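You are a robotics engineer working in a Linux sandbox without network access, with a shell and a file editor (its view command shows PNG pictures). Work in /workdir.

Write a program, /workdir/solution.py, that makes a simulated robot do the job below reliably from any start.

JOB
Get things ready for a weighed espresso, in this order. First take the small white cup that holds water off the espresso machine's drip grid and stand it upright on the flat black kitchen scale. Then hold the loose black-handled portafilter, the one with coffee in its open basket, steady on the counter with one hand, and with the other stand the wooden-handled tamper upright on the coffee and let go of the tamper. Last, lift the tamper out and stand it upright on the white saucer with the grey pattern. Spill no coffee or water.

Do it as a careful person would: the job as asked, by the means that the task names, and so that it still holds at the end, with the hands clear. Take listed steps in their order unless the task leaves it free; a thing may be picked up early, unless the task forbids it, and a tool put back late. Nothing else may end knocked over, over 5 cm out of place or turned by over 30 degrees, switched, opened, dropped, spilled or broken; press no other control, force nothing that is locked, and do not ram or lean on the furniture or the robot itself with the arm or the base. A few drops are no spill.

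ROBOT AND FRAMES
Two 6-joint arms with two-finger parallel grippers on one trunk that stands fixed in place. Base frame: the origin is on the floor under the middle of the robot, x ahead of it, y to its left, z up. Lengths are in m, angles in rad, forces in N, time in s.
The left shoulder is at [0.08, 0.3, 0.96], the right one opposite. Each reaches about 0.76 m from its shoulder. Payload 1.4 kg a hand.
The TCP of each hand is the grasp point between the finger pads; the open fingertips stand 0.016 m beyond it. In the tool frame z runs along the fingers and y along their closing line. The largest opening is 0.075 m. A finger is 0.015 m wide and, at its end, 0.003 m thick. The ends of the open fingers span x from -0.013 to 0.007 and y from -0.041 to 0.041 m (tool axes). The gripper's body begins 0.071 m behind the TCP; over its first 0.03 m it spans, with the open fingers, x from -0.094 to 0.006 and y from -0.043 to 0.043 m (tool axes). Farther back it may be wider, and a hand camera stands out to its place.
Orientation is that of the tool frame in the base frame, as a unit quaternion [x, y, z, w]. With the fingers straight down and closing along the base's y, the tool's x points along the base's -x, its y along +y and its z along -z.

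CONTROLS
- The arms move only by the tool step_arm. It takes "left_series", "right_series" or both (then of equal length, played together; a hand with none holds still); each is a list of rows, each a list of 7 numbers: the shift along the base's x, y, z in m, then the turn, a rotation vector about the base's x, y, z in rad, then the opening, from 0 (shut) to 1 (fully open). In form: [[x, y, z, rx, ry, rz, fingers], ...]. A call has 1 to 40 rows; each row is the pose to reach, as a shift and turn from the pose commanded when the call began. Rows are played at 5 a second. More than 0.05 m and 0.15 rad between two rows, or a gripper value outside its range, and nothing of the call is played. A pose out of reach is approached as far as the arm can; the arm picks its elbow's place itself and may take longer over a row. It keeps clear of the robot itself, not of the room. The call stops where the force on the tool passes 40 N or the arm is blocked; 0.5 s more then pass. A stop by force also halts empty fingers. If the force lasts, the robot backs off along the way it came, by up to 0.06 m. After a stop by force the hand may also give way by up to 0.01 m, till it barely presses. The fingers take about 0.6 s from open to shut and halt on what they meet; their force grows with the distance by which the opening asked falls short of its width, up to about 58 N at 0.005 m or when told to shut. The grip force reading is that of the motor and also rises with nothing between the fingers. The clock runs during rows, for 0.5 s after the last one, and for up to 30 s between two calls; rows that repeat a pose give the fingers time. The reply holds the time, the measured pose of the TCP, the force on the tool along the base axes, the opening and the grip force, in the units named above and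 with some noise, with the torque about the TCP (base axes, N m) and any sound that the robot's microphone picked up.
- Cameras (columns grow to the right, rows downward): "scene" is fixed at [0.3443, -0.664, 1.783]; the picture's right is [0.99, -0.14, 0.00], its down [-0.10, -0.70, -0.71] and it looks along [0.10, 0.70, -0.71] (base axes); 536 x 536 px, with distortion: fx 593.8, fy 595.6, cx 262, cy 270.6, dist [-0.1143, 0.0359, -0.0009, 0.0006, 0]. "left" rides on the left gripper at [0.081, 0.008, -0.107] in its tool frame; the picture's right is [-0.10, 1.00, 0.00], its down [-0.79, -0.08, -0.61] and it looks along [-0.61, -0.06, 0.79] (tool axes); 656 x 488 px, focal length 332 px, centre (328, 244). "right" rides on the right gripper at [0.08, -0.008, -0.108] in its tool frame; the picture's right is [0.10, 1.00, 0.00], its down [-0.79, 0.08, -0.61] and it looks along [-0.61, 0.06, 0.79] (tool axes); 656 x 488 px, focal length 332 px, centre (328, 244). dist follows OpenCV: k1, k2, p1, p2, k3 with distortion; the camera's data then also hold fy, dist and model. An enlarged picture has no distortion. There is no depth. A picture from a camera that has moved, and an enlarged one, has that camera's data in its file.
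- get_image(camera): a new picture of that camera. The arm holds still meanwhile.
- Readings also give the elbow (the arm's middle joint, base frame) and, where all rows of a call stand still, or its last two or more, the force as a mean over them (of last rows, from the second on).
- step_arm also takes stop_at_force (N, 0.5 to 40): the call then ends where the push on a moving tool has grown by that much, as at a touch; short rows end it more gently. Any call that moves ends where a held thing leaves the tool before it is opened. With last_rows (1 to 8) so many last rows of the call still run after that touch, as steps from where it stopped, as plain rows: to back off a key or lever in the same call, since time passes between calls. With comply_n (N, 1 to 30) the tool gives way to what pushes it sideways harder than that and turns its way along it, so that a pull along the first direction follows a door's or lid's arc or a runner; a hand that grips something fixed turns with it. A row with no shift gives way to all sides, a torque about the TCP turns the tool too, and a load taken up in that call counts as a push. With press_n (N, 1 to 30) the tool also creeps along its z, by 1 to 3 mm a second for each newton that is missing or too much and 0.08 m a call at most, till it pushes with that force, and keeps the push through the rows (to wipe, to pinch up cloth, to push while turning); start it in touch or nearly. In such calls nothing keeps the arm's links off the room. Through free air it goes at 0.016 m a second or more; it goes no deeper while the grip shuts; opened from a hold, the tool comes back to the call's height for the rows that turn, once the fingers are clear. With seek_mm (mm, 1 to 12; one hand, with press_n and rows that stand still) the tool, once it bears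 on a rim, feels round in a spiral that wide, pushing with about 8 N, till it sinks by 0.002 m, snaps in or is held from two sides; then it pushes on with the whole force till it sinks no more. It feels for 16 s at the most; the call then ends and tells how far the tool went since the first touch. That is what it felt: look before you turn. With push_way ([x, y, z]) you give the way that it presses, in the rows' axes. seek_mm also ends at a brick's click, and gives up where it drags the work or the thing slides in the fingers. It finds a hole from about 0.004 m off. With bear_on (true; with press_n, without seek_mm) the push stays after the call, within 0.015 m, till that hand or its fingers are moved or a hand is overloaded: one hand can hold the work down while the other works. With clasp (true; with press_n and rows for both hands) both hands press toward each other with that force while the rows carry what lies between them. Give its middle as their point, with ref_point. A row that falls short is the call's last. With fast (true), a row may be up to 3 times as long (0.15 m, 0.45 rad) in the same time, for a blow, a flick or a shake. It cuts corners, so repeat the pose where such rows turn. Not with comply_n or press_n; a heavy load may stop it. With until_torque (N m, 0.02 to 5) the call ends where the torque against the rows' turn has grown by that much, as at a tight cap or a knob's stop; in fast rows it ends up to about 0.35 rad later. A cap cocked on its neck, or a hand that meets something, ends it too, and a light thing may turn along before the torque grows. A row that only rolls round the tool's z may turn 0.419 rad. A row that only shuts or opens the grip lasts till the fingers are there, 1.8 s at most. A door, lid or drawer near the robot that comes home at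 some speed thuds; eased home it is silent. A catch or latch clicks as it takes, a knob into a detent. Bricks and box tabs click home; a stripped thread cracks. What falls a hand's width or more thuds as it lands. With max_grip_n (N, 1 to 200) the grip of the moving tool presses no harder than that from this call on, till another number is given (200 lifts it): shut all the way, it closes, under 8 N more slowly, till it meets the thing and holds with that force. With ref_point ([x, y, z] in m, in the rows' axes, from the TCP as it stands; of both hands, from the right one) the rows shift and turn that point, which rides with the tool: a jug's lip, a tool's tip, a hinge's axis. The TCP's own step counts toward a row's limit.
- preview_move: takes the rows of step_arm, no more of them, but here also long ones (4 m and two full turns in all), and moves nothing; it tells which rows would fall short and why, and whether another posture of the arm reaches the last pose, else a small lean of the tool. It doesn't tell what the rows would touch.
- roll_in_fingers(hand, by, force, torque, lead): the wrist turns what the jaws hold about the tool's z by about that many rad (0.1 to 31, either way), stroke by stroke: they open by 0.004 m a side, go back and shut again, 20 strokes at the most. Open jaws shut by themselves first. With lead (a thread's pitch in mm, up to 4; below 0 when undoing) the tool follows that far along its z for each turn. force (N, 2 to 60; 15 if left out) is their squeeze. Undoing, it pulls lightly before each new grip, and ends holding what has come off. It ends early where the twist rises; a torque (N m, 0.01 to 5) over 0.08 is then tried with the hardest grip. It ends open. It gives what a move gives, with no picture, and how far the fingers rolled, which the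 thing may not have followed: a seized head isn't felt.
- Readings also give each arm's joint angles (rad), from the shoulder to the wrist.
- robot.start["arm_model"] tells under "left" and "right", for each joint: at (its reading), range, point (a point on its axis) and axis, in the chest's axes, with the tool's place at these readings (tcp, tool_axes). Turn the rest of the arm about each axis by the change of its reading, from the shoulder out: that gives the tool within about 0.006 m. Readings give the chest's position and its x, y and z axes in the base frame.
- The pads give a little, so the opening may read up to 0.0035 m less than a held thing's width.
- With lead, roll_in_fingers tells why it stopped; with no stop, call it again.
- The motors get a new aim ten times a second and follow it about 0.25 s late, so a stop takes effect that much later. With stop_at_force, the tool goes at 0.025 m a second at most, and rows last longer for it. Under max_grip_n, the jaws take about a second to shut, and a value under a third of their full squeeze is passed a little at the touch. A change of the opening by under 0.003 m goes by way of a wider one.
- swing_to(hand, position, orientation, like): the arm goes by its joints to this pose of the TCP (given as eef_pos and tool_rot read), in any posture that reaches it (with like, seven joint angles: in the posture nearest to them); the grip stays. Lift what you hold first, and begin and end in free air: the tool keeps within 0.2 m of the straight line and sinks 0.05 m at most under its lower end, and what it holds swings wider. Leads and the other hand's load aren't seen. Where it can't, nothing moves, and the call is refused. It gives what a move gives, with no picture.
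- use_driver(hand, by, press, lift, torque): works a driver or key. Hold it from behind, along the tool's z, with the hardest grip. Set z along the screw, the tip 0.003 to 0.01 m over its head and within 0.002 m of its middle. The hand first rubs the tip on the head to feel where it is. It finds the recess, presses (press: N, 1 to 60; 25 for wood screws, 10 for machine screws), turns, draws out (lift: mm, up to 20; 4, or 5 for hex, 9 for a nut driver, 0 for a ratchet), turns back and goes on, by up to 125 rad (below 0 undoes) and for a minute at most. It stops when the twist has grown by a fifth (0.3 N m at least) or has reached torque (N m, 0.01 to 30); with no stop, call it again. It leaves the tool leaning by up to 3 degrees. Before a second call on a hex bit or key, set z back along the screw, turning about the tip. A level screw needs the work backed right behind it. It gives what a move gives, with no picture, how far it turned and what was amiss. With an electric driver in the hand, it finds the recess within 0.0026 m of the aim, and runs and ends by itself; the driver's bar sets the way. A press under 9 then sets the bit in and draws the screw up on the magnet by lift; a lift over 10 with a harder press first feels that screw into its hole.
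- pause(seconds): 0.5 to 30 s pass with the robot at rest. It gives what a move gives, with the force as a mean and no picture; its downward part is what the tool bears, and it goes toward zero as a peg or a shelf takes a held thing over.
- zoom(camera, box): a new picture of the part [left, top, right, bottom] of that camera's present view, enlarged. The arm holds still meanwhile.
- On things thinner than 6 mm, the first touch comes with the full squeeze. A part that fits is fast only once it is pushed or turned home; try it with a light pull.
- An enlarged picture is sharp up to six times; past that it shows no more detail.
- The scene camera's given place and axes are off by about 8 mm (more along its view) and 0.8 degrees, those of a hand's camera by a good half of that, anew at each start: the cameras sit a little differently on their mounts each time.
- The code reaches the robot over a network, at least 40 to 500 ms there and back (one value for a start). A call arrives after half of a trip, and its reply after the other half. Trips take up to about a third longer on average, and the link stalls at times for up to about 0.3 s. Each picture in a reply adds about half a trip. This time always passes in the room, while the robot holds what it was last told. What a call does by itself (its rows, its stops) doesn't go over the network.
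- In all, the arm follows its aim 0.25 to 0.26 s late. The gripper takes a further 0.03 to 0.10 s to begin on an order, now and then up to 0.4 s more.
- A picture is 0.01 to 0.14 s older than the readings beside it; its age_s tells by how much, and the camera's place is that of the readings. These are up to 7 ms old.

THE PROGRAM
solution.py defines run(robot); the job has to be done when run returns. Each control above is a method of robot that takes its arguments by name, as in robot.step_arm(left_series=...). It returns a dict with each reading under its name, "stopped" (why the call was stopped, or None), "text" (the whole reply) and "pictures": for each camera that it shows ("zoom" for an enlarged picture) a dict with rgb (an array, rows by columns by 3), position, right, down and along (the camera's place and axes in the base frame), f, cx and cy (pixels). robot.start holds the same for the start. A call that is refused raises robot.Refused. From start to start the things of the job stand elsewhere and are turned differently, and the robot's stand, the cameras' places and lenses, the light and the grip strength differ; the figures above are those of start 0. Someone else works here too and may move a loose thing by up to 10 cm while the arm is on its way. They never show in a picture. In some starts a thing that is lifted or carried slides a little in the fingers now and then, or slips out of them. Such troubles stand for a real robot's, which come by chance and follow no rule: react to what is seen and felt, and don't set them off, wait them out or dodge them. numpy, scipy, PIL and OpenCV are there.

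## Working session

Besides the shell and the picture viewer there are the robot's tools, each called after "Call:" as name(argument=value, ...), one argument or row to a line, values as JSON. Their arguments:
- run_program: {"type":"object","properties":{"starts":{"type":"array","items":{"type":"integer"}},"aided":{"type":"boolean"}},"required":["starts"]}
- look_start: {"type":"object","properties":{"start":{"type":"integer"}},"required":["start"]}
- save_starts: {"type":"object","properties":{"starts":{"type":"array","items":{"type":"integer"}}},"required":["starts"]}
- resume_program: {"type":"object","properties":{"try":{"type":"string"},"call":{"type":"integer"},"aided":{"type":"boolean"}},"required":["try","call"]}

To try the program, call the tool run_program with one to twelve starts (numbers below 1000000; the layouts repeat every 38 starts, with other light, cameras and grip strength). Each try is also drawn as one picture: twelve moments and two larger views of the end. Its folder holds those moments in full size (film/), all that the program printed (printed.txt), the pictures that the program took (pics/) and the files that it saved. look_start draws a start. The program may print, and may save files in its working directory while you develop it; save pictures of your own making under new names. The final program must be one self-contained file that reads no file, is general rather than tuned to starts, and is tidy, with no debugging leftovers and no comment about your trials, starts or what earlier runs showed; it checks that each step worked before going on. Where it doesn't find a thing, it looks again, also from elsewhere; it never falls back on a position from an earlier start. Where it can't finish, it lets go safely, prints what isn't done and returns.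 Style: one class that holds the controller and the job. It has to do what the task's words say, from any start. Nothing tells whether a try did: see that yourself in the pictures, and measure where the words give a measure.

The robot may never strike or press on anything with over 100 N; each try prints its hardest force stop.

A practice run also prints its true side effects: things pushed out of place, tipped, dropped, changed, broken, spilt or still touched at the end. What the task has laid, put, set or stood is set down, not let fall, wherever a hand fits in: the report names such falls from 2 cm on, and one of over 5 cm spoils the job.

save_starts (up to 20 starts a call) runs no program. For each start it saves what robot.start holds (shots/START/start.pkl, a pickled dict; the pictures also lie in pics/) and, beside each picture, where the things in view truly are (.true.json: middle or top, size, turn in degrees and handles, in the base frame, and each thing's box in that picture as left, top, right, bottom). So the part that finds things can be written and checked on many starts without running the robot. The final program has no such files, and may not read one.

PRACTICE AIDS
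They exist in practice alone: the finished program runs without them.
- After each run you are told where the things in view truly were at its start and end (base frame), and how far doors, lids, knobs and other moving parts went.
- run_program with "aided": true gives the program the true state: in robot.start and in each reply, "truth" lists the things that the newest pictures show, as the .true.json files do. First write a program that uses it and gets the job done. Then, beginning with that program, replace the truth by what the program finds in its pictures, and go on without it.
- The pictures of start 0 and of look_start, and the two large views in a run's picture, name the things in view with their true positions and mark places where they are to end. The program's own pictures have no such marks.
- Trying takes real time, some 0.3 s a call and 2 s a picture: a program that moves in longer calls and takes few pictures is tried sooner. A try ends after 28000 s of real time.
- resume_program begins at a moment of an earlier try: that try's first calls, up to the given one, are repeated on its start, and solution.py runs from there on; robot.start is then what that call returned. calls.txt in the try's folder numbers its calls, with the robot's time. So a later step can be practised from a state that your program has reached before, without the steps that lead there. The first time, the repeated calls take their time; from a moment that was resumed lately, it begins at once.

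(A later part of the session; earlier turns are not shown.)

```bash
cd /workdir; cat dev/core.py
```

```text
from things import *
from functools import partial
from itertools import combinations, product
from scipy.sparse.csgraph import dijkstra

CAMERAS = ('scene', 'left', 'right')
OFFSET_SPREAD = np.array([.018, .018, .018, .055, .055, .055])
FINGER = np.array([(6.5, 23.2, -52.7), (6.5, 21.7, -48), (6.5, 15.7, -33.6), (6.5, 11.5, -23.6), (6.5, 7.7, -14.9),
                   (6.5, 5.6, -5.2), (6.5, 4, 5), (6.5, 2, 14.8), (3, 0, 14.7), (-4.4, 0, 13.3), (-8.9, 0, 8.7),
                   (-16, 0, .9), (-25.3, 0, -13.1), (-33.5, 0, -26.1)]) / 1000


def between(a, b, t):
    """The poses at the fractions t of the straight way from pose a to pose b."""
    t = np.asarray(t)[:, None]
    return a[0] + (b[0] - a[0]) * t, turn(rotvec(b[1] @ np.swapaxes(a[1], -1, -2)) * t) @ a[1]


def stride(a, b):
    """The length of the way between two poses, a radian counting as 0.2 m."""
    return np.maximum(norm(b[0] - a[0]), .2 * np.arccos(np.clip(((a[1] * b[1]).sum((-1, -2)) - 1) / 2, -1, 1)))


def among(poses, which):
    return poses[0][which], poses[1][which]


def posed(solids, place, rot):
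    return [(place + rot @ centre, rot @ axes, half, radius) for centre, axes, half, radius in solids]


def skin(solids):
    """Points spread over the mantles of rods."""
    ring = heading(np.arange(8) * np.pi / 4)
    return np.concatenate([centre + (ring * radius + z * Z) @ axes.T for centre, axes, half, radius in solids
                           for z in np.linspace(-half[2], half[2], 2 + int(half[2] / .025))])


def droops(load):
    """Whether the load is the portafilter, held so far from its basket that this needs the counter under it."""
    return bool(load) and load[0] == 'portafilter' and norm(load[1][:8].mean(0)) > .076


class Trouble(Exception):
    """A step didn't work."""


class Core:
    def __init__(self, robot):
        self.robot, self.read = robot, dict(robot.start)
        self.rng = np.random.default_rng(0)
        self.opening = dict.fromkeys(SIDE, 1.)
        self.lag = {hand: np.zeros(6) for hand in SIDE}
        self.held, self.weight = dict.fromkeys(SIDE), dict.fromkeys(SIDE, 0)
        self.slot = {name: slice(6 * i, 6 * i + 6) for i, name in enumerate([*CAMERAS, *THINGS, 'left joints', 'right joints'])}
        self.belief, self.cov = {}, np.zeros((6 * len(self.slot),) * 2)
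        self.offsets, self.mount = {hand: np.zeros(6) for hand in SIDE}, {}
        self.restart('scene', np.zeros(3), np.eye(3), vec(.009, .009, .009, .014, .014, .014))
        for hand in SIDE:
            self.restart(hand, np.zeros(3), np.eye(3), vec(.005, .005, .005, .01, .01, .01))
            spread = np.zeros((len(self.cov), 6))
            spread[self.slot[hand + ' joints']] = np.diag(OFFSET_SPREAD)
            spread[self.slot[hand]][:3] = -jacobian(hand, inverse(hand, *self.reading(hand))[0])[:3] * OFFSET_SPREAD
            self.cov += spread @ spread.T
            view, (tcp, rot) = make_view(robot.start['pictures'][hand]), self.reading(hand)
            self.mount[hand] = SimpleNamespace(eye=(view.eye - tcp) @ rot, axes=view.axes @ rot, shift=np.zeros(3), quality=0)
            self.view(hand, robot.start['pictures'][hand])

    # What is known, in one Kalman filter: each thing's pose, each camera's error and the offsets of the joints' readings.

    def restart(self, name, place, rot, spread):
        at = self.slot[name]
        self.belief[name], self.cov[at], self.cov[:, at] = (place, rot), 0, 0
        self.cov[at, at] = np.diag(spread ** 2)

    def reading(self, hand):
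        return np.array(self.read[hand + '_eef_pos']), Rotation.from_quat(self.read[hand + '_tool_rot']).as_matrix()

    def width(self, hand):
        return self.read[hand + '_gripper_width']

    def corrected(self, camera, place, rot):
        """Where a hand's tool or the scene camera truly is when it is said to be at a pose."""
        shift, error = self.belief[camera]
        if camera in SIDE:
            places, rots, _ = forward(camera, inverse(camera, place, rot)[0] + np.outer((0, 1), self.offsets[camera]))
            place, rot = place + places[1] - places[0], rots[1]
        return place + shift, error @ rot

    def pose(self, name):
        """The place and axes of a hand's tool or of a thing."""
        return self.corrected(name, *self.reading(name)) if name in SIDE else self.belief[name]

    def attached(self, camera, said, point):
        """How the pose of something at a point depends on the state, if it is fixed to a tool or camera said to be at a pose."""
        slopes, lever = np.zeros((6, len(self.cov))), np.eye(6)
        lever[:3, 3:] = -np.cross(np.eye(3), point - said[0])
        slopes[:, self.slot[camera]] = lever
        if camera in SIDE:
            slopes[:, self.slot[camera + ' joints']] = lever @ jacobian(camera, inverse(camera, *said)[0] + self.offsets[camera])
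        return slopes

    def sensitivity(self, view, name):
        """How the pose at which a view shows a thing depends on the state."""
        return np.eye(len(self.cov))[self.slot[name]] - self.attached(view.camera, view.said, self.pose(name)[0])

    def learn(self, view, name, found):
        place, rot = self.pose(name)
        ray = found.place - view.eye
        noise = found.cov + np.diag(vec(.0003, .0003, .0003, .02, .02, .02) ** 2)
        noise[:3, :3] += np.outer(ray, ray) * .008 ** 2 + np.eye(3) * (ray @ ray) * .003 ** 2
        slopes = self.sensitivity(view, name)
        gain = self.cov @ slopes.T @ np.linalg.inv(slopes @ self.cov @ slopes.T + noise)
        steps = gain @ np.r_[found.place - place, rotvec(found.rot @ rot.T)]
        for key, (place, rot) in self.belief.items():
            step = steps[self.slot[key]]
            self.belief[key] = place + step[:3], turn(step[3:]) @ rot
        self.offsets = {hand: self.offsets[hand] + steps[self.slot[hand + ' joints']] for hand in SIDE}
        self.cov -= gain @ slopes @ self.cov
        self.cov = (self.cov + self.cov.T) / 2
        self.correct(view)

    # Seeing

    def view(self, camera, picture=None):
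        view = make_view(picture or self.robot.get_image(camera=camera)['pictures'][camera])
        view.camera, view.said, view.mounting = camera, (view.eye, np.eye(3)), (np.zeros(3), view.axes)
        if camera in SIDE:
            mount, eye, rot = self.mount[camera], view.eye, view.axes.T @ self.mount[camera].axes
            view.eye, view.axes = mount.eye + mount.shift, mount.axes
            if mount.quality < .8 and self.opening[camera] == 1:
                self.calibrate(view)
            finger = np.r_[FINGER, [(-.05, 0, -.06), (.0065, .026, -.072)]] + Y * self.width(camera) / 2
            palm = np.array([(.007, .07, -.062), (.007, -.07, -.062), (-.03, -.07, -.1), (-.03, .07, -.1)])
            for part in finger, finger * (1, -1, 1), palm:
                cv2.fillPoly(view.free, [np.rint(project(view, part)).astype(np.int32)], 0)
            view.free = cv2.erode(view.free, np.ones((9, 9)))
            view.said, view.mounting = (eye - rot @ mount.eye, rot), (view.eye, view.axes)
        self.correct(view)
        return view

    def correct(self, view):
        place, rot = self.corrected(view.camera, *view.said)
        view.eye, view.axes = place + rot @ view.mounting[0], view.mounting[1] @ rot.T

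    def calibrate(self, view):
        """Finds how a hand's camera sits on its mount, from the outline of the open fingers."""
        mount = self.mount[view.camera]
        line = FINGER + Y * self.width(view.camera) / 2
        points = (line[:-1, None] + np.diff(line, axis=0)[:, None] * np.arange(.125, 1, .25)[:, None]).reshape(-1, 3)
        outs = unit(np.cross(points - mount.eye, np.repeat(np.diff(line, axis=0), 4, 0)))
        points, outs = np.r_[points, points * (1, -1, 1)], np.r_[outs, outs * (1, -1, 1)]
        view.eye, fixed = mount.eye, vec(.005, .005, .005, 1e-5, 1e-5, 1e-5)
        for step in align(view, points, outs, np.zeros(3), np.diag(fixed ** 2), self.rng):
            found = fit(view, lambda place, rot: (points + place, outs, 1), step[:3], np.eye(3), fixed)
            if found.quality > mount.quality:
                mount.shift, mount.quality = -found.place, found.quality
        view.eye = mount.eye + mount.shift

    def hidden(self, view, points, name):
        """Which points of a thing the arms or other things hide."""
        way = view.eye - points
        length, way = norm(way), unit(way)
        rays = points[:, None] + way[:, None] * np.minimum(np.geomspace(.006, .6, 32), length[:, None] - .02)[..., None]
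        hidden = np.any([(distance(solid, rays) < 0).any(1) for solid in [self.counter(), *self.solids([name], False)]], 0)
        for hand in set(SIDE) - {view.camera}:
            centres, radii = self.body(hand)
            along = np.clip(((centres - points[:, None]) * way[:, None]).sum(-1), 0, length[:, None])
            hidden |= (norm(points[:, None] + way[:, None] * along[..., None] - centres) < radii).any(1)
        return hidden

    def edges(self, view, name):
        def edges(place, rot):
            points, outs = outline(THINGS[name], (view.eye - place) @ rot, max(.4 * THINGS[name].gap, 2 * norm(view.eye - place) / view.focus[0]))
            points, outs = place + points @ rot.T, outs @ rot.T
            seen = (sample(view.free, project(view, points)) > .99) & ~self.hidden(view, points, name)
            return points[seen], outs[seen], seen.mean()
        return edges

    def match(self, view, name, place, rot, cov):
        """The best fit of a thing's model near a pose, or None. Its merit falls with its distance from that pose."""
        edges, matches = self.edges(view, name), []
        points, outs, share = edges(place, rot)
        for step in align(view, points, outs, place, cov, self.rng) if len(points) > 15 else []:
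            found = fit(view, edges, place + step[:3], turn(step[3:]) @ rot, 2 * np.sqrt(np.diag(cov)))
            if found and found.share > .6 * share:
                step = np.r_[found.place - place, rotvec(found.rot @ rot.T)]
                found.quality += THINGS[name].credit
                found.merit = found.quality - .008 * step @ np.linalg.solve(cov + found.cov, step)
                matches.append(found)
        best = max(matches, key=lambda found: found.merit, default=None)
        self.note(view, name, matches, best)
        return best

    def detect(self, view, name, centre, span):
        """The best match of a thing's colours and edges within span of centre (x, y, z, yaw), or None."""
        model, best = THINGS[name], None
        gap = model.gap * np.clip(norm(centre[:3] - view.eye) / .4, .6, 1)
        slopes = self.attached(view.camera, view.said, view.eye)[3:5]
        tilt = np.sqrt(np.diag(slopes @ self.cov @ slopes.T).max()) + .01
        for place, score in search(view, model.probes, centre, span, gap, self.rng):
            ray = place[:3] - view.eye
            cov = np.diag(vec(.005, .005, .005, tilt, tilt, model.twist) ** 2)
            cov[:3, :3] += np.outer(ray, ray) * min(.05, norm(span[:3]) / norm(ray) / 2) ** 2 * (view.camera in SIDE)
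            found = score > .2 and self.match(view, name, place[:3], turn(place[3] * Z), cov)
            if found and found.quality > .75 - .05 * model.witnesses and score > .25 * found.share > .08:
                found.merit += .4 * score
                best = max(best or found, found, key=lambda found: found.merit)
                if found.merit > 1.1:
                    break
        return best

    def note(self, *a):
        pass

    def look(self, view, name, about=False):
        """Looks for a thing where it should be, and if asked round about. Tells whether it was found; None if that place is out of sight."""
        self.correct(view)
        place, rot = self.pose(name)
        slopes = self.sensitivity(view, name)
        cov = slopes @ self.cov @ slopes.T + np.diag(vec(.002, .002, .002, .015, .015, .03) ** 2)
        sight = self.edges(view, name)(place, rot)[2] / THINGS[name].share
        if sight < (.3 if np.trace(cov[:3, :3]) < .008 ** 2 else 1):
            return None
        found = self.match(view, name, place, rot, cov * 1.5)
        if not found or found.quality < .8:
            if sight < 1:
                return None
            loose = vec(.008, .008, .008, .15, .15, .15) if name in self.held.values() else vec(.01, .01, .003, .02, .02, THINGS[name].twist * 2)
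            wider = self.match(view, name, place, rot, cov * 1.5 + np.diag(loose ** 2))
            if wider and (not found or wider.quality > found.quality + .08):
                found = wider
        if about and (not found or found.quality < .7):
            span = np.r_[3 * np.sqrt(np.diag(cov))[:3] + (.1, .1, 0), THINGS[name].swing]
            found = self.detect(view, name, np.r_[place, bearing(rot[:, 0])], span) or found
        if not found or found.quality < .62:
            return False
        miss = np.r_[found.place - place, rotvec(found.rot @ rot.T)]
        if miss @ np.linalg.solve(cov + found.cov, miss) > 16:
            if found.quality < .7 or name == 'machine' and view.camera in SIDE:
                return False
            self.log('   MOVED', name, miss)
            self.doubt(name, *2 * miss * (1 if name in self.held.values() else vec(1, 1, 0, 0, 0, 1)))
        self.learn(view, name, found)
        return True

    def find(self, views, name, matches):
        """Searches views for a thing in the part of the room where it belongs, adding to matches till enough of them agree."""
        model, agreeing = THINGS[name], []
        x, y, dx, dy = model.haunt
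        centre = vec(x, y, model.height) + (COUNTER * Z if name == 'machine' else self.pose('machine')[0])
        for view in views:
            self.correct(view)
            found = self.detect(view, name, np.r_[centre, 0], vec(dx, dy, .02 * (view.camera in SIDE), model.swing))
            self.log('find', name, view.camera, found and ('%.2f q%.2f v%.2f' % (found.merit, found.quality, found.share), found.place))
            if found and found.share > 1.2 * model.share and (view.camera not in SIDE or abs(found.place[2] - centre[2]) < .03):
                found.view = view
                matches.append(found)
                groups = [[other for other in matches if norm(other.place - match.place) < .045] for match in matches]
                agreeing = max(groups, key=lambda group: sum(match.merit for match in group))
                if sum(match.merit for match in agreeing) > 1.1 * model.witnesses:
                    break
        if len(agreeing) < model.witnesses:
            return False
        found = max(agreeing, key=lambda match: match.merit)
        self.put(name, np.r_[found.place[:2], COUNTER + model.height], found.rot, .1)
        self.learn(found.view, name, found)
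        for view in views:
            if view is not found.view and name != 'machine':
                self.look(view, name)
        return True

    def doubt(self, name, *spread):
        self.cov[self.slot[name], self.slot[name]] += np.diag(np.square(spread))

    def put(self, name, place, rot, spread):
        """Starts the estimate of a standing thing afresh."""
        self.restart(name, place, turn(bearing(rot[:, 0]) * Z), vec(spread, spread, *THINGS[name].rest, spread * 10))

    # Reach and room

    def joints(self, hand, place, rot):
        """The joint readings that bring the tool to a pose, and the reach to spare."""
        shift, error = self.belief[hand]
        return inverse(hand, place - shift, error.T @ rot, self.offsets[hand])

    def body(self, hand):
        return balls(hand, inverse(hand, *self.pose(hand))[0], self.width(hand))

    def spheres(self, hand):
        return [(centre, None, None, radius + .011) for centre, radius in zip(*self.body(hand))]

    def solids(self, skip=(), room=True):
        solids = [solid for name in THINGS if name in self.belief and name not in skip
                  for solid in posed(THINGS[name].solids, *self.pose(name))]
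        if room:
            solids += [block((-.15, -.42, .8), (.13, .42, .91)), rod((-.1, 0, .9), (-.1, 0, 2), .03)]
            solids += posed(ROOM, *self.pose('machine')) if 'machine' in self.belief else []
        return solids

    def load(self, hand):
        """The name of what a hand holds and points on its skin in the tool's frame, or None."""
        name, (tcp, rot) = self.held[hand], self.pose(hand)
        return name and (name, (skin(posed(THINGS[name].solids, *self.pose(name))) - tcp) @ rot)

    def clearance(self, hand, places, rots, load=None, skip=(), more=(), width=None, alone=False):
        """The least gap that the arm and its load keep at each pose; the end of the arm's reach counts as a wall."""
        spare = self.joints(hand, places, rots)[1]
        reached = spare > -.012
        places, rots = places[reached], rots[reached]
        centres, radii = balls(hand, inverse(hand, places, rots)[0], self.width(hand) if width is None else width)
        low = np.where(np.arange(len(radii)) < FINGERS, .012, 0)
        if load:
            name, points = load
            centres = np.concatenate([centres, places[:, None] + points @ np.swapaxes(rots, 1, 2)], 1)
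            radii, low, skip = np.r_[radii, np.zeros(len(points))], np.r_[low, np.full(len(points), .014)], [*skip, name]
        gaps = np.minimum(spare[reached], (distance(self.counter(), centres) - radii + low).min(1, initial=1))
        if droops(load):
            gaps = np.minimum(gaps, centres[:, -len(points):, 0].min(1) - self.front() + .025)
        solids = self.solids(skip) + list(more) + ([] if alone else self.spheres(OTHER[hand]))
        box = centres.min((0, 1), initial=9), centres.max((0, 1), initial=-9)
        for solid in solids:
            size = solid[3] + (0 if solid[2] is None else norm(solid[2]))
            if norm(solid[0] - np.clip(solid[0], *box)) < size + .1:
                gaps = np.minimum(gaps, (distance(solid, centres) - radii).min(1))
        spare[reached] = gaps
        return spare

    def front(self):
        return self.pose('machine')[0][0] + COUNTER_FRONT if 'machine' in self.belief else .25

    def counter(self):
        return block((self.front(), -3, .3), (2, 3, COUNTER))

    def route(self, hand, start, goal, load, **options):
        """A chain of poses that leads clear of everything from start to goal, or None.

        A net of poses grows from both ends till it holds a way that is short, roomy and, with a load, low."""
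        nodes, costs = tuple(map(np.array, zip(start, goal))), np.full((2, 2), np.inf)
        clearance = partial(self.clearance, hand, load=load, **options)
        ends, rise = clearance(*nodes), 0 if droops(load) else .6 if load else 1

        def link(a, b):
            lengths = stride(among(nodes, a), among(nodes, b))
            counts = (lengths / .012).astype(int) + 2
            edge, firsts = np.repeat(np.arange(len(a)), counts), np.cumsum(counts) - counts
            poses = between(among(nodes, a[edge]), among(nodes, b[edge]), (np.arange(len(edge)) - firsts[edge] + .5) / counts[edge])
            gaps = clearance(*poses)
            due = np.minimum(ends[0] + .1 * stride(start, poses), ends[1] + .1 * stride(goal, poses)).clip(max=.015)
            toll = 1 + 6 * np.clip(1 - gaps / .035, 0, 1) ** 2 + (np.maximum(due - gaps, 0) / .001) ** 2
            toll += 12 * np.maximum(poses[0][:, 2] - min(start[0][2], goal[0][2]), 0) * bool(load)
            toll[gaps < np.minimum(due, .009) - .004] = np.inf
            costs[a, b] = costs[b, a] = lengths * np.add.reduceat(toll, firsts) / counts + .02

        if ends[1] < -.006:
            return None
        link(np.array([0]), np.array([1]))
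        for rounds in range(16):
            total = dijkstra(costs, indices=(0, 1))
            if total[0, 1] < (1.5 + .7 * rounds) * stride(start, goal) + .05:
                break
            places, rots = between(start, goal, self.rng.uniform(0, 1, 80))
            wide = self.rng.uniform(.2, 1.4, (80, 1))
            places += self.rng.normal((-.03, 0, .05), (.1, .08, .07), (80, 3)) * wide * (1, 1, rise)
            rots = turn(Z * self.rng.normal(0, .5, (80, 1)) * wide) @ turn(rots[..., 1] * self.rng.normal(0, .4, (80, 1)) * wide * (not load)) @ rots
            apart = stride(among((places, rots), np.s_[:, None]), nodes) + np.isinf(total[np.arange(80) % 2])
            fresh = between(among(nodes, apart.argmin(1)), (places, rots), np.minimum(self.rng.uniform(.03, .12, 80) / apart.min(1), 1))
            fresh = among(fresh, clearance(*fresh) > min(.008, *ends))
            apart = stride(among(fresh, np.s_[:, None]), nodes)
            near = np.concatenate([np.argsort(apart + np.isinf(side))[:, :2] for side in total], 1)
            pairs = np.unique([(len(costs) + a, b) for a, row in enumerate(near) for b in row if apart[a, b] < .25], axis=0)
            nodes, costs = tuple(map(np.concatenate, zip(nodes, fresh))), np.pad(costs, (0, len(near)), constant_values=np.inf)
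            if len(pairs):
                link(*pairs.T)
        for shortened in False, True:
            total, before = dijkstra(costs, indices=1, return_predecessors=True)
            if np.isinf(total[0]):
                return None
            chain = [0]
            while chain[-1] != 1:
                chain.append(before[chain[-1]])
            if shortened or len(chain) == 2:
                return [among(nodes, i) for i in chain]
            link(*np.array(list(combinations(chain, 2))).T)

    # Moving

    def send(self, hand, rows, **options):
        """One call of step_arm; what the hand carries goes along, and both grow less certain."""
        joints, said, (tcp, rot) = np.array(self.read[hand + '_joint angles']), self.reading(hand), self.pose(hand)
        reply = self.robot.step_arm(**{hand + '_series': np.asarray(rows, float).tolist()}, **options)
        self.read.update(reply)
        if reply['stopped']:
            self.lag[hand], self.weight[hand] = np.zeros(6), 0
        at, drift = self.slot[hand], vec(.002, .002, .003, .006, .006, .006) ** 2
        travel = min(2, abs(self.read[hand + '_joint angles'] - joints).sum())
        noise = np.zeros((len(self.cov), 6))
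        noise[at] = np.diag(drift * travel) ** .5
        if self.held[hand]:
            load, (place, axes) = self.slot[self.held[hand]], self.pose(self.held[hand])
            change = self.pose(hand)[1] @ rot.T
            self.belief[self.held[hand]] = self.pose(hand)[0] + change @ (place - tcp), change @ axes
            slopes, after = np.eye(len(self.cov)), self.attached(hand, self.reading(hand), self.pose(self.held[hand])[0])
            slopes[load] = np.kron(np.eye(2), change) @ (slopes[load] - self.attached(hand, said, place)) + after
            self.cov, noise[load] = slopes @ self.cov @ slopes.T, after @ noise
            self.doubt(self.held[hand], .001, .001, .001, .015, .015, .015)
        self.cov += noise @ noise.T
        return reply['stopped']

    def follow(self, hand, chain, pace, bear=True):
        """Plays a chain of poses, each joint led by its play and by its sag under the load that the hand is to bear."""
        marks = np.cumsum([0] + [stride(a, b) + 1e-9 for a, b in zip(chain, chain[1:])])
        count = int(marks[-1] / pace * 1.25) + 1
        speed = np.minimum(np.minimum(np.arange(count) + 1, count - np.arange(count)), max(1, min(4, count / 5)))
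        ways = np.cumsum(speed) / speed.sum() * marks[-1]
        legs = np.clip(np.searchsorted(marks, ways) - 1, 0, len(chain) - 2)
        poses = [between(chain[i], chain[i + 1], [(way - marks[i]) / (marks[i + 1] - marks[i])]) for i, way in zip(legs, ways)]
        q = inverse(hand, *self.reading(hand))[0]
        targets = eased(np.r_[[q], self.joints(hand, *map(np.concatenate, zip(*poses)))[0]])
        weight = THINGS[self.held[hand]].weight if self.held[hand] and bear else 0
        for part in np.array_split(targets, len(targets) // 34 + 1):
            tcp, rot, _ = forward(hand, q + self.lag[hand] + sag(hand, q, self.weight[hand]))
            rows = []
            for target in [*part] + [part[-1]] * (1 + int(abs(weight - self.weight[hand]) / .9)):
                going = abs(target - q) > .0008
                self.lag[hand], q = np.where(going, np.sign(target - q) * PLAY, self.lag[hand]), np.where(going, target, q)
                self.weight[hand] += np.clip(weight - self.weight[hand], -.9, .9)
                place, axes, _ = forward(hand, q + self.lag[hand] + sag(hand, q, self.weight[hand]))
                rows.append([*(place - tcp), *rotvec(axes @ rot.T), self.opening[hand]])
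            if self.send(hand, rows):
                raise Trouble(f'the {hand} arm was {self.read["stopped"]}')

    def move(self, hand, place, rot=None, pace=.008, within=.003):
        """Goes straight to a pose and takes up what the soft joints leave."""
        goal = place, self.pose(hand)[1] if rot is None else rot
        for tries in range(4):
            tcp, rot = self.pose(hand)
            if stride((place + (tcp - place) * (1, 1, .6), rot), goal) < within * (1 + tries / 3):
                break
            self.follow(hand, [(tcp, rot), goal], pace)

    def way(self, hand, goal):
        chain = self.route(hand, self.pose(hand), goal, self.load(hand))
        if not chain:
            raise Trouble(f'the {hand} arm finds no clear way')
        return chain

    def travel(self, hand, place, rot):
        if stride(self.pose(hand), (place, rot)) > .015:
            self.follow(hand, self.way(hand, (place, rot)), .022)

    def fingers(self, hand, width, force=200):
        self.opening[hand] = width / OPENING
        self.send(hand, [[0] * 6 + [self.opening[hand]]] * (6 if force < 200 else 2), max_grip_n=force)

    def park(self, hand, outward=.5, pitch=60 * DEG):
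        yaw = outward * SIDE[hand]
        self.travel(hand, shoulder(hand) + .17 * Z + .25 * heading(yaw), aim(yaw, pitch))
```

```bash
cd /workdir; cat dev/things.py dev/see.py dev/debug.py dev/main_aided.py
```

```text
from see import *

COUNTER, COUNTER_FRONT = .905, -.47
NONE = np.zeros((0, 8))


def post(tone, *knots):
    return bar(tone, *[(0, 0, z, r) for r, z in knots])


def thing(**facts):
    """A model: solids to keep clear of, probes for its colours, bodies and lines for its edges, and how it is gripped."""
    return SimpleNamespace(**{'height': 0, 'bodies': (), 'lines': NONE, 'gap': .005, 'swing': 0, 'twist': .04, 'share': .4, 'credit': 0, 'slack': 0, 'witnesses': 1,
                              'haunt': (-.3, -.05, .18, .5), 'rest': (.001, .005, .005), **facts})


CUP = [(0, 0), (14, 0), (14.9, 4), (18.8, 8), (24.2, 15), (27.4, 24), (30, 35), (31.3, 51), (30.5, 52.9), (28.3, 52.3), (27, 30), (15, 8), (0, 6)]
EAR = bar(WHITE, *[(x, 0, z, 4.4) for x, z in [(30, 19.3), (34, 20.7), (38, 22.8), (41, 25.2), (43.5, 28.3), (45.5, 31.5), (46.8, 35),
                                               (47.4, 39.5), (46, 43.4), (43, 45.7), (38.5, 46.2), (33.5, 45)]])
TAMPER = [(0, 0), (28.5, 0), (28.5, 5.5), (12.5, 17), (12, 20), (10.3, 30), (11.2, 40), (12.5, 48.3), (14.9, 55.5), (18.9, 62),
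          (20.8, 67), (20.9, 72), (20.3, 77), (17.1, 81.6), (12.7, 83.8), (8, 85.4), (0, 86)]
BASKET = [(0, -32.5), (23.8, -31.5), (29.6, -25.4), (33.8, -18.2), (33.8, -3.5), (35, -1.2), (33.7, 0), (31.4, 0), (28.9, -.5), (28.9, -12), (0, -12)]
HANDLE = [(0, -62.4), (10, -62.4), (13.3, 21.6), (15.7, 24.2), (15.6, 55.2), (12.5, 59.2), (0, 60.2)]
STEM = bar(DARK, (60, 0, -28.6, 10.6), (170, 0, -53.8, 15.6))
HEAD = [(0, -60), (43, -60), (43, 15), (53, 15), (53, 65), (51, 67), (0, 67)]
LEVER = [(0, -28.5), (6.2, -28.5), (10, 20), (7, 24), (0, 25)]
SAUCER = hoop(WHITE, (0, 0, 15.5), 59.5, count=120)
SCALE = hoop(DARK, (0, 0, 16), 20, (90, 65), 120)
TRAY = bar(DARK, *[(-83, y, 101, 0) for y in range(-120, 541, 110)])[1::2]

# The machine's frame: on the counter under the group head that holds the locked portafilter.
MACHINE = [block((-.085, -.23, 0), (.12, .545, .095)), block((.09, -.23, 0), (.5, .545, .45)),
           rod((0, 0, .235), (-.171, .03, .197), .016), rod((-.036, -.19, .282), (-.053, -.195, .125), .006), rod((0, .165, .195), (.02, .165, .35), .01),
           rod((0, 0, .17), (0, 0, .25), .04), rod((0, 0, .245), (0, 0, .405), .055), rod((0, .322, .245), (0, .322, .405), .055),
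           rod((0, 0, .405), (-.092, .049, .415), .012), rod((0, .322, .405), (-.092, .371, .415), .012)]
ROOM = [(c, a, h + (.008 * (r == 0), .008 * (r == 0), .008 * (r > 0)), r + .008 * (r > 0)) for c, a, h, r in MACHINE] + [
    block((-.195, -.01, 0), (-.05, .13, .018)), block((-.185, -.01, 0), (-.08, .07, .034)),
    block((-.235, -.9, 0), (.3, -.45, .115)), block((-.48, .62, 0), (.1, 1, .04))]
THINGS = {
    'machine': thing(solids=MACHINE, lines=TRAY, gap=.008, swing=.06, twist=.02, share=.1, credit=.15, haunt=(.8, -.15, .12, .7), rest=(.002, .003, .003),
                     bodies=[turned(HANDLE, (), (-110.8, 19.5, 210.5), 102.8 * DEG * heading(260 * DEG))]
                     + [turned(HEAD, (3,), (0, y, 325)) for y in (0, 322)]
                     + [turned(LEVER, (), (-68.9, y + 36.6, 412), 85 * DEG * heading(242 * DEG)) for y in (0, 322)],
                     probes=np.concatenate([bar(DARK, (-52, 9, 224, 10), (-165, 29, 198, 15)), TRAY[::3]]
                                           + [bar(WOOD, (-45, y + 24, 410, 6.5), (-88, y + 47, 414, 10)) for y in (0, 322)]
                                           + [hoop(DARK, (0, y, 366), 56, count=12) for y in (0, 322)])),
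    'scale': thing(solids=[block((-.11, -.085, 0), (.11, .085, .018))], lines=SCALE, probes=SCALE, gap=.01, swing=.5, haunt=(-.3, .1, .15, .45)),
    'saucer': thing(solids=[rod((0, 0, 0), (0, 0, .016), .06)], lines=SAUCER, probes=SAUCER[::3]),
    'tamper': thing(solids=[rod((0, 0, 0), (0, 0, .012), .0285), rod((0, 0, 0), (0, 0, .086), .021)], bodies=[turned(TAMPER, (2,))],
                    probes=np.r_[post(WOOD, (11, 22), (11.5, 44), (20, 66), (20.5, 79)), hoop(WOOD, (0, 0, 75), 20, count=8)],
                    grip=.07, seat=vec(-.004, 0, -.002), width=(.033, .046), weight=3.6, force=200, lift=(0, .035)),
    'portafilter': thing(solids=[rod((0, 0, -.068), (0, 0, 0), .04), rod((.04, 0, -.024), (.178, 0, -.055), .016)],
                         bodies=[turned(BASKET, (8,)), turned(HANDLE, (), (117, 0, -41.8), 102.8 * DEG * Y)],
                         handle=STEM, probes=np.r_[hoop(DARK, (0, 0, 0), 28), STEM],
                         height=.068, share=.25, credit=.12, swing=np.pi, rest=(.003, .01, .04), seat=vec(-.002, 0, .003), width=(.015, .032), weight=4.5, force=200, lift=(0, .011)),
    'cup': thing(solids=[rod((0, 0, 0), (0, 0, .053), .032), rod((.042, 0, .02), (.042, 0, .052), .01)], bodies=[turned(CUP)], lines=EAR, handle=EAR,
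                 probes=np.r_[EAR, post(WHITE, (26, 20), (30, 35), (31, 51)), hoop(WHITE, (0, 0, 52), 31, count=12)],
                 height=.1, haunt=(-.015, .2, .05, .26), witnesses=2, gap=.004, swing=np.pi, twist=.25, grip=.032, seat=vec(-.001, 0, .002), slack=.005, width=(.05, .066), weight=1.5, force=30, lift=(.015, .018)),
}
from geo import *
from types import SimpleNamespace
import cv2

DARK, WOOD, WHITE = range(3)
BLURS = 7, 3, 1


def bar(tone, *knots):
    """Edge probes (place, axis, radius, tone) on both sides of a tube through knots (x, y, z, radius in mm)."""
    knots, rows = np.array(knots) / 1000, []
    for a, b in zip(knots, knots[1:]):
        count = int(np.clip(norm(b[:3] - a[:3]) / .006, 1, 12))
        for t in (np.arange(count) + .5) / count:
            at = a + (b - a) * t
            rows += [[*at[:3], *(way * unit(b[:3] - a[:3])), at[3], tone] for way in (1, -1)]
    return np.array(rows)


def hoop(tone, centre, radius, half=(0, 0), count=24):
    """Edge probes round a level circle or rounded rectangle (mm)."""
    half = vec(*half, 0)
    far = heading(np.arange(count) * 2 * np.pi / count) * (half + radius) * 1.42
    core = np.clip(far, -half, half)
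    out = unit(far - core)
    return np.c_[(centre + core + out * radius) / 1000, np.cross(Z, out), np.zeros(count), np.full(count, tone)]


def probe_edges(probes, eye):
    out = unit(np.cross(probes[:, 3:6], eye - probes[:, :3]))
    return probes[:, :3] + out * probes[:, 6:7], out


def turned(profile, creases=(), origin=(0, 0, 0), lean=(0, 0, 0)):
    """A turned body: its profile (radius and height in mm), the knots that show as creases, and its axis."""
    section = cv2.fillPoly(np.zeros((700, 320), np.uint8), [np.rint(np.array(profile) * 4 + (0, 300)).astype(np.int32)], 1)
    return SimpleNamespace(knots=np.array(profile) / 1000, creases=creases, section=section, origin=vec(*origin) / 1000, axes=turn(lean))


def inside(body, points):
    points = (points - body.origin) @ body.axes * 4000
    return body.section[np.clip(points[..., 2] + 300.5, 0, 699).astype(int), np.minimum(norm(points[..., :2]) + .5, 319).astype(int)]


def turned_edges(body, eye, step):
    """Points on the outline and the creases of a turned body, and their outward directions."""
    eye, sides = (eye - body.origin) @ body.axes, np.diff(body.knots, axis=0)
    normals = unit(sides[:, ::-1] * (1, -1))

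    def ring(radius, z, angle):
        return vec(radius * np.cos(angle + bearing(eye)), radius * np.sin(angle + bearing(eye)), z)

    points, outs = [], []
    for i, (knot, side, normal) in enumerate(zip(body.knots, sides, normals)):
        graze = (normal @ knot - normal[1] * eye[2]) / (normal[0] * norm(eye[:2]) + 1e-12)
        if abs(graze) < 1 and normal[0] > 0:
            count = round(norm(side) / step)
            along = knot + side * ((np.arange(count) + .5) / count)[:, None]
            for angle in np.arccos(graze), -np.arccos(graze):
                points.append(ring(*along.T, angle))
                outs.append(np.tile(ring(*normal, angle), (count, 1)))
        if i and knot[0]:
            angle = np.linspace(0, 2 * np.pi, int(2 * np.pi * knot[0] / step), endpoint=False)
            at, before, after = ring(*knot, angle), ring(*normals[i - 1], angle), ring(*normal, angle)
            to_eye = unit(eye - at)
            lit = (before * to_eye).sum(1), (after * to_eye).sum(1)
            keep = (lit[0] * lit[1] < 0) & (normals[i - 1] @ side < 0) | (np.minimum(*lit) > .15) & (i in body.creases)
            points.append(at[keep])
            outs.append(unit(np.cross(ring(1, 0, angle + np.pi / 2), to_eye))[keep])
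    return body.origin + np.concatenate(points) @ body.axes.T, np.concatenate(outs) @ body.axes.T


def outline(model, eye, step):
    """The edges of a thing that an eye sees, in the thing's frame."""
    parts = [probe_edges(model.lines, eye)] + [turned_edges(body, eye, step) for body in model.bodies]
    points, outs = map(np.concatenate, zip(*parts))
    rays = points[:, None] + unit(eye - points)[:, None] * np.r_[.002:.07:.0015, .07:.2:.004][:, None]
    seen = np.ones(len(points), bool)
    for body in model.bodies:
        seen &= ~(inside(body, rays + outs[:, None] * 5e-4).any(1) & inside(body, rays - outs[:, None] * 5e-4).any(1))
    return points[seen], outs[seen]


def project(view, points):
    d = (points - view.eye) @ view.axes.T
    xy = d[..., :2] / np.maximum(d[..., 2:], 1e-3)
    if view.dist.any():
        r2 = np.minimum((xy * xy).sum(-1, keepdims=True), 1.5)
        k1, k2, p1, p2, k3 = view.dist
        xy = xy * (1 + r2 * (k1 + r2 * (k2 + r2 * k3)) + 2 * (xy @ (p2, p1))[..., None]) + r2 * (p2, p1)
    return xy * view.focus + view.centre


def sample(image, pixels):
    flat = pixels.reshape(-1, 2).astype(np.float32)
    rows = np.resize(flat, (len(flat) // 1024 + 1, 1024, 2))
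    values = cv2.remap(image, rows, None, cv2.INTER_LINEAR, borderMode=cv2.BORDER_CONSTANT)
    return values.reshape(-1, *image.shape[2:])[:len(flat)].reshape(*pixels.shape[:-1], *image.shape[2:])


def make_view(picture):
    image = cv2.GaussianBlur(picture['rgb'].astype(np.float32), (0, 0), .7)
    log = np.log(image + 8)
    light, warm = log.mean(2), log[..., 0] - log[..., 2]
    free = np.pad(np.ones((light.shape[0] - 6, light.shape[1] - 6), np.float32), 3)
    return SimpleNamespace(eye=np.array(picture['position'], float), image=image, free=free, maps=[], rgb=picture['rgb'],
                           axes=np.array([picture[k] for k in ('right', 'down', 'along')], float),
                           focus=vec(picture['f'], picture.get('fy', picture['f'])),
                           centre=vec(picture['cx'], picture['cy']) - .5, dist=np.array(picture.get('dist', [0.] * 5)),
                           tones=[-light * .7, warm * 2, light * .7 - warm * 2])


def contrast(view, probes, places, gap):
    """How well the colours on both sides of a thing's edges agree with it, at each place (x, y, z, yaw)."""
    rot = np.swapaxes(turn(places[:, 3:] * Z), 1, 2)
    points = places[:, None, :3] + probes[:, :3] @ rot
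    out = unit(np.cross(probes[:, 3:6] @ rot, view.eye - points))
    radius = probes[:, 6:7]
    inner = project(view, points + out * np.where(radius > 0, np.maximum(radius - gap, 0), -gap))
    outer = project(view, points + out * (radius + gap))
    total = 0
    for tone, image in enumerate(view.tones):
        mine = probes[:, 7] == tone
        if mine.any():
            a, b = inner[:, mine], outer[:, mine]
            seen = sample(view.free, a) * sample(view.free, b) > .99
            total = total + (seen * np.clip((sample(image, a) - sample(image, b)) / .4, -1, 1)).sum(1)
    return total / len(probes)


def search(view, probes, centre, span, gap, rng, keep=3):
    """The likeliest few places (x, y, z, yaw) of a thing within span of centre."""
    grain = vec(gap, gap, gap, gap / norm(probes[:, :2]).max())
    count = int(np.clip(np.prod(np.maximum(span[:3] / gap * 2, 1)), 1500, 16000))
    places = centre + rng.uniform(-1, 1, (count, 4)) * span
    places[0] = centre
    for parents, children, scatter in (80, 50, 1.5), (30, 50, .8), (12, 60, .4), (keep, 0, 0):
        scores = np.concatenate([contrast(view, probes, part, gap) for part in np.array_split(places, len(places) // 2000 + 1)])
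        order = np.argsort(-scores)[:2500]
        places, scores, best = places[order], scores[order], []
        while len(places) and len(best) < parents:
            best.append((places[0], scores[0]))
            far = norm(places[:, :3] - places[0, :3]) > gap * (1.5 if children else 6)
            places, scores = places[far], scores[far]
        if not children:
            return best
        places = np.array([place for place, _ in best])[:, None] + rng.normal(0, scatter, (len(best), children, 4)) * grain * (np.arange(children) > 0)[:, None]
        places[:, children // 2:, 3] = centre[3] + rng.uniform(-1, 1, (len(best), children - children // 2)) * span[3]
        places = np.clip(places.reshape(-1, 4), centre - span, centre + span)


def edge_strength(slope):
    """One figure for a step in colour; a change of hue counts more than one of brightness."""
    return np.sqrt(slope.mean(-1) ** 2 + 4 * slope.var(-1))


def edge_maps(view):
    """For three widths of blur and eight directions: how clearly an edge runs near each pixel."""
    if not view.maps:
        image = cv2.GaussianBlur(view.image, (0, 0), .8)
        dx, dy = (cv2.Sobel(image, -1, *way) / (48 + .4 * image.mean(2, keepdims=True)) for way in ((1, 0), (0, 1)))
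        xx, yy, both = edge_strength(dx) ** 2, edge_strength(dy) ** 2, edge_strength(dx + dy) ** 2
        maps = [((c * c * xx + s * s * yy + c * s * (both - xx - yy)) / (xx + yy + 1e-9)) ** 4 * (1 - .04 / (xx + yy + .04))
                for c, s, _ in heading(np.arange(8) * np.pi / 8).astype(np.float32)]
        for blur in BLURS:
            disc = cv2.getStructuringElement(cv2.MORPH_ELLIPSE, (2 * blur + 1,) * 2)
            wide = [cv2.GaussianBlur(cv2.dilate(layer, disc), (0, 0), blur / 2) for layer in maps]
            view.maps.append(np.where(view.free > 0, [layer - .4 * cv2.blur(layer, (41, 41)) for layer in wide], np.float32(.25)))
    return view.maps


def linearise(view, points, outs, centre):
    """The pixels of edge points, their normals, their weights, and how a small shift and turn moves them along those."""
    pixels = project(view, points)
    across = unit(project(view, points + 1e-4 * outs) - pixels)
    ways = [*np.eye(3), *(np.cross(axis, points - centre) for axis in np.eye(3))]
    slopes = np.stack([((project(view, points + 1e-5 * way) - pixels) * across).sum(1) / 1e-5 for way in ways], 1)
    weights = (abs(across @ across.T) > .92).sum(1) ** -.5
    return pixels, across, weights / weights.sum(), slopes


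def align(view, points, outs, centre, cov, rng, keep=3):
    """The best few shifts and turns about a centre, as likely as cov tells, that lay edge points on the picture's edges."""
    some = rng.permutation(len(points))[:120]
    points = points[some]
    _, across, weights, slopes = linearise(view, points, outs[some], centre)
    kinds, stiffness = np.rint(bearing(across) * 8 / np.pi).astype(int) % 8, np.linalg.inv(cov)
    trials = rng.multivariate_normal(np.zeros(6), cov, 3000) * rng.uniform(.3, 1.6, (3000, 1))
    for maps, blur, parents in zip(edge_maps(view), BLURS, (40, 16, keep)):
        near = np.linalg.inv(stiffness + slopes.T * weights @ slopes * 6 / blur ** 2)
        for last in False, True:
            pixels = project(view, points + trials[:, None, :3] + np.cross(trials[:, None, 3:], points - centre))
            u, v = np.moveaxis(np.clip(pixels + .5, 0, np.array(maps.shape[:0:-1]) - 1).astype(int), -1, 0)
            order = np.argsort(.004 * (trials @ stiffness * trials).sum(1) - maps[kinds, v, u] @ weights)
            trials, best = trials[order[:600]], []
            while len(trials) and len(best) < parents:
                best.append(trials[0])
                trials = trials[((trials - trials[0]) @ slopes.T) ** 2 @ weights > max(blur, 2) ** 2 / 2]
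            trials = (np.array(best)[:, None] + rng.multivariate_normal(np.zeros(6), near, (len(best), 30)) * (np.arange(30) > 0)[:, None]).reshape(-1, 6)
    return best


def fit(view, edges, place, rot, spread):
    """Lays a model exactly on the edges near it. edges(place, rot) gives its points, their outward directions and the share in sight."""
    moved = np.zeros(6)
    for _ in range(3):
        points, outs, share = edges(place, rot)
        if len(points) < 15:
            return None
        pixels, across, weights, slopes = linearise(view, points, outs, place)
        line = pixels[:, None] + np.arange(-5, 6)[:, None] * across[:, None]
        colour = sum(sample(view.image, line + k * across[:, None, ::-1] * (1, -1)) for k in (-2.4, -1.2, 0, 1.2, 2.4)) / 5
        strength = edge_strength((colour[:, :-2] - colour[:, 2:]) / (12 + .1 * colour[:, 1:-1].mean(-1, keepdims=True)))
        peaks = (strength[:, 1:-1] >= strength[:, :-2]) & (strength[:, 1:-1] > strength[:, 2:])
        rows, at = np.arange(len(points)), (np.sqrt(strength[:, 1:-1]) * peaks * np.exp(-np.arange(-3, 4) ** 2 / 12)).argmax(1)
        a, b, c = (strength[rows, at + k] for k in range(3))
        offsets = at - 3 + np.clip(.5 * (a - c) / np.minimum(a - 2 * b + c, -1e-6), -.5, .5)
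        trust, step = peaks[rows, at] * b ** 2 / (b ** 2 + .06), np.zeros(6)
        slack = .7 + .00025 * view.focus[0] / norm(points - view.eye)
        for _ in range(5):
            weighed = slopes.T * trust / (slack ** 2 + (offsets - slopes @ step) ** 2) / 5
            step = np.linalg.solve(weighed @ slopes + np.diag(spread ** -2.), weighed @ offsets - moved / spread ** 2)
        moved, place, rot = moved + step, place + step[:3], turn(step[3:]) @ rot
    good = (trust > .3) & (abs(offsets - slopes @ step) < slack)
    return SimpleNamespace(place=place, rot=rot, quality=good @ weights, share=share,
                           cov=np.linalg.inv(weighed @ slopes + np.diag(vec(.1, .1, .1, 1, 1, 1) ** -2)),
                           dbg=(pixels + across * (slopes @ step)[:, None], good, offsets - slopes @ step, points, across))
"Logging wrapper for development."
import pickle, time, os, traceback
from core import *
np.set_printoptions(precision=4,suppress=True,linewidth=200)
class Tap:
    def __init__(s,robot,owner): s.r=robot; s.start=robot.start; s.Refused=robot.Refused; s.o=owner; s.T={}; s.n=0; s.moves=[(None,{k:v for k,v in robot.start.items() if k not in('pictures','text','truth')})]; s.take(robot.start)
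    def take(s,r):
        for t in r.get('truth') or []:
            if t['name'] in('portafilter','espresso cup') and t['centre'][2]>1.11+.15*(t['name'][0]=='e'): continue
            s.T[t['name']]=t
        return r
    def __getattr__(s,k):
        def call(**a):
            s.o.checkpoint()
            r=s.take(getattr(s.r,k)(**a)); s.n+=1
            if k=='step_arm':
                s.moves.append((a,{x:v for x,v in r.items() if x not in('pictures','text','truth')}))
                h='left' if 'left_series' in a else 'right'; rows=a[h+'_series']
                ex={x:r[x] for x in r if ' ' in x and 'joint angles' not in x and 'chest' not in x and 'joints allow' not in x and 'mean force' not in x and 'stops so' not in x}
                s.o.log('   #%d t%.1f %s n%d d'%(s.n,r['time'],h[0],len(rows)),np.round(np.array(rows[-1][:3])*1e3,1),'p',r[h+'_eef_pos'],'F',r[h+'_contact_force'],'w',r[h+'_gripper_width'],r[h+'_grasp_force'],{x:a[x] for x in a if 'series' not in x} or '',r['stopped'] or '',ex or '')
            return r
        return call
def debugged(Base):
  class Dbg(Base):
    def __init__(s,robot):
        s.logf=open('log.txt','w'); s.k=0; s.t0=time.time(); s.tap=Tap(robot,s); os.makedirs('fits',exist_ok=True); s.recs=[]
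        super().__init__(s.tap)
        if s.tap.T: s.tap.start_pan=s.tap.T['kitchen scale pan']['top']
    def log(s,*a): print(*a,file=s.logf,flush=True)
    def checkpoint(s):
        d={k:v for k,v in s.__dict__.items() if k not in('logf','tap','recs','robot','ck')}; d['read']={k:v for k,v in d['read'].items() if k not in('pictures','truth')}
        with open('ck.pkl','ab') as f: pickle.dump((s.tap.n,d,s.tap.T,s.tap.__dict__.get('start_pan')),f)
    @classmethod
    def resumed(cls,robot,run,call):
        s=cls.__new__(cls)
        with open(f'/workdir/runs/{run}/ck.pkl','rb') as f:
            while True:
                n,d,T,pan=pickle.load(f)
                if n==call: break
        s.__dict__.update(d); s.logf=open('log.txt','w'); s.t0=time.time(); s.robot=s.tap=Tap(robot,s); s.tap.T={**T,**s.tap.T}; s.tap.start_pan=pan; s.tap.n=call
        os.makedirs('fits',exist_ok=True); s.recs=[]
        return s
    def true(s,n):
        T=s.tap.T
        try:
            if n=='portafilter': t=T['left portafilter']; return np.array(t['top'])+(0,0,.018),(t['yaw']-90)*DEG
            if n=='cup': t=T['espresso cup']; return np.r_[np.array(t['centre'][:2])-.0105*heading(t['yaw']*DEG)[:2],t['foot_top_z'][0]],t['yaw']*DEG
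            if n=='machine': return np.array(s.tap.start_pan)+(.305,-.21,-.018),0
            if n=='tamper' and n in s.belief: return T[n]['centre']-.043*s.pose(n)[1][:,2],0
            t=T[{'scale':'kitchen scale'}.get(n,n)]; return np.r_[t['centre'][:2],t['foot_top_z'][0]],0
        except KeyError: return None,0
    def view(s,camera,picture=None):
        v=super().view(camera,picture); v.call=s.tap.n; return v
    def note(s,v,name,matches,best):
        s.k+=1
        s.log('  see %d (#%d) %s %s'%(s.k,v.call,v.camera,name),' '.join('[q%.2f v%.2f]'%(f.quality,f.share) for f in matches),
              *( ['d',np.round((best.place-s.pose(name)[0])*1e3,1),'r',np.round(rotvec(best.rot@s.pose(name)[1].T)/DEG,1),'sd',np.round(np.sqrt(np.diag(best.cov))[:3]*1e3,1)] if best and name in s.belief else [best.place] if best else []))
        cv2.imwrite('fits/%03d_%s_%s.jpg'%(s.k,v.camera,name),draw(v,[best])[...,::-1])
        s.recs.append(dict(k=s.k,call=v.call,camera=v.camera,name=name,eye=v.eye,axes=v.axes,focus=v.focus,centre=v.centre,dist=v.dist,rgb=v.rgb,free=v.free>0,true=s.true(name) if s.tap.T else None,
             found=best and (best.place,best.rot,best.quality),prior=s.pose(name) if name in s.belief else None))
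    def learn(s,v,name,found):
        super().learn(v,name,found); c=s.corrected(v.camera,*v.said); e=np.r_[c[0]-v.said[0],rotvec(c[1]@v.said[1].T)]; t=s.true(name)[0] if s.tap.T else None
        s.log('     ->',s.pose(name)[0],'' if t is None else 'err %s'%np.round((s.pose(name)[0]-t)*1e3,1),'tilt',np.round(np.cross(Z,s.pose(name)[1][:,2])@s.pose(name)[1]/DEG,1)[:2],'cam b',np.round(e[:3]*1e3,1),'w',np.round(e[3:]/DEG,1))
    def save(s):
        pickle.dump(s.tap.moves,open('moves.pkl','wb'))
        if os.path.exists('/workdir/dev/KEEP'): pickle.dump(s.recs,open('rec.pkl','wb'))
        s.log('real %.0f s, calls %d'%(time.time()-s.t0,s.tap.n))
    def seed(s):
        "the rough places from the truth, for experiments"
        s.tap.start_pan=s.tap.T['kitchen scale pan']['top']
        for n in THINGS:
            p,y=s.true(n)
            if p is None and n=='cup': p,y=s.true('machine')[0]+(-.0095,.1774,.1),-98*DEG
            s.put(n,p,turn(y*Z),.004)
    def show(s,tag=''):
        s.log('**',tag,*['%s %s y%d t%s'%(t['name'],t['centre'],t['yaw'],t.get('tilt')) for t in s.tap.T.values() if t['name'] in('espresso cup','tamper','portafilter')])
  return Dbg
def draw(view,fits,img=None,zoom=1):
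    im=np.ascontiguousarray((255*(view.rgb/255.)**.7).astype(np.uint8)) if img is None else img
    if zoom!=1: im=cv2.resize(im,None,fx=zoom,fy=zoom,interpolation=cv2.INTER_CUBIC)
    for f in fits:
        if f:
            for (a,b),g in zip((f.dbg[0]+.5)*zoom-.5,f.dbg[1]): cv2.circle(im,(int(round(a*8)),int(round(b*8))),7,(0,255,0) if g else (255,0,0),-1,cv2.LINE_AA,3)
    return im
import sys; sys.path.insert(0,'/workdir/dev')
from debug import *
from job import Job
def run(robot):
    b=debugged(Job)(robot)
    try: b.work()
    except Exception: b.log(traceback.format_exc()); print('EXC')
    b.save()
```

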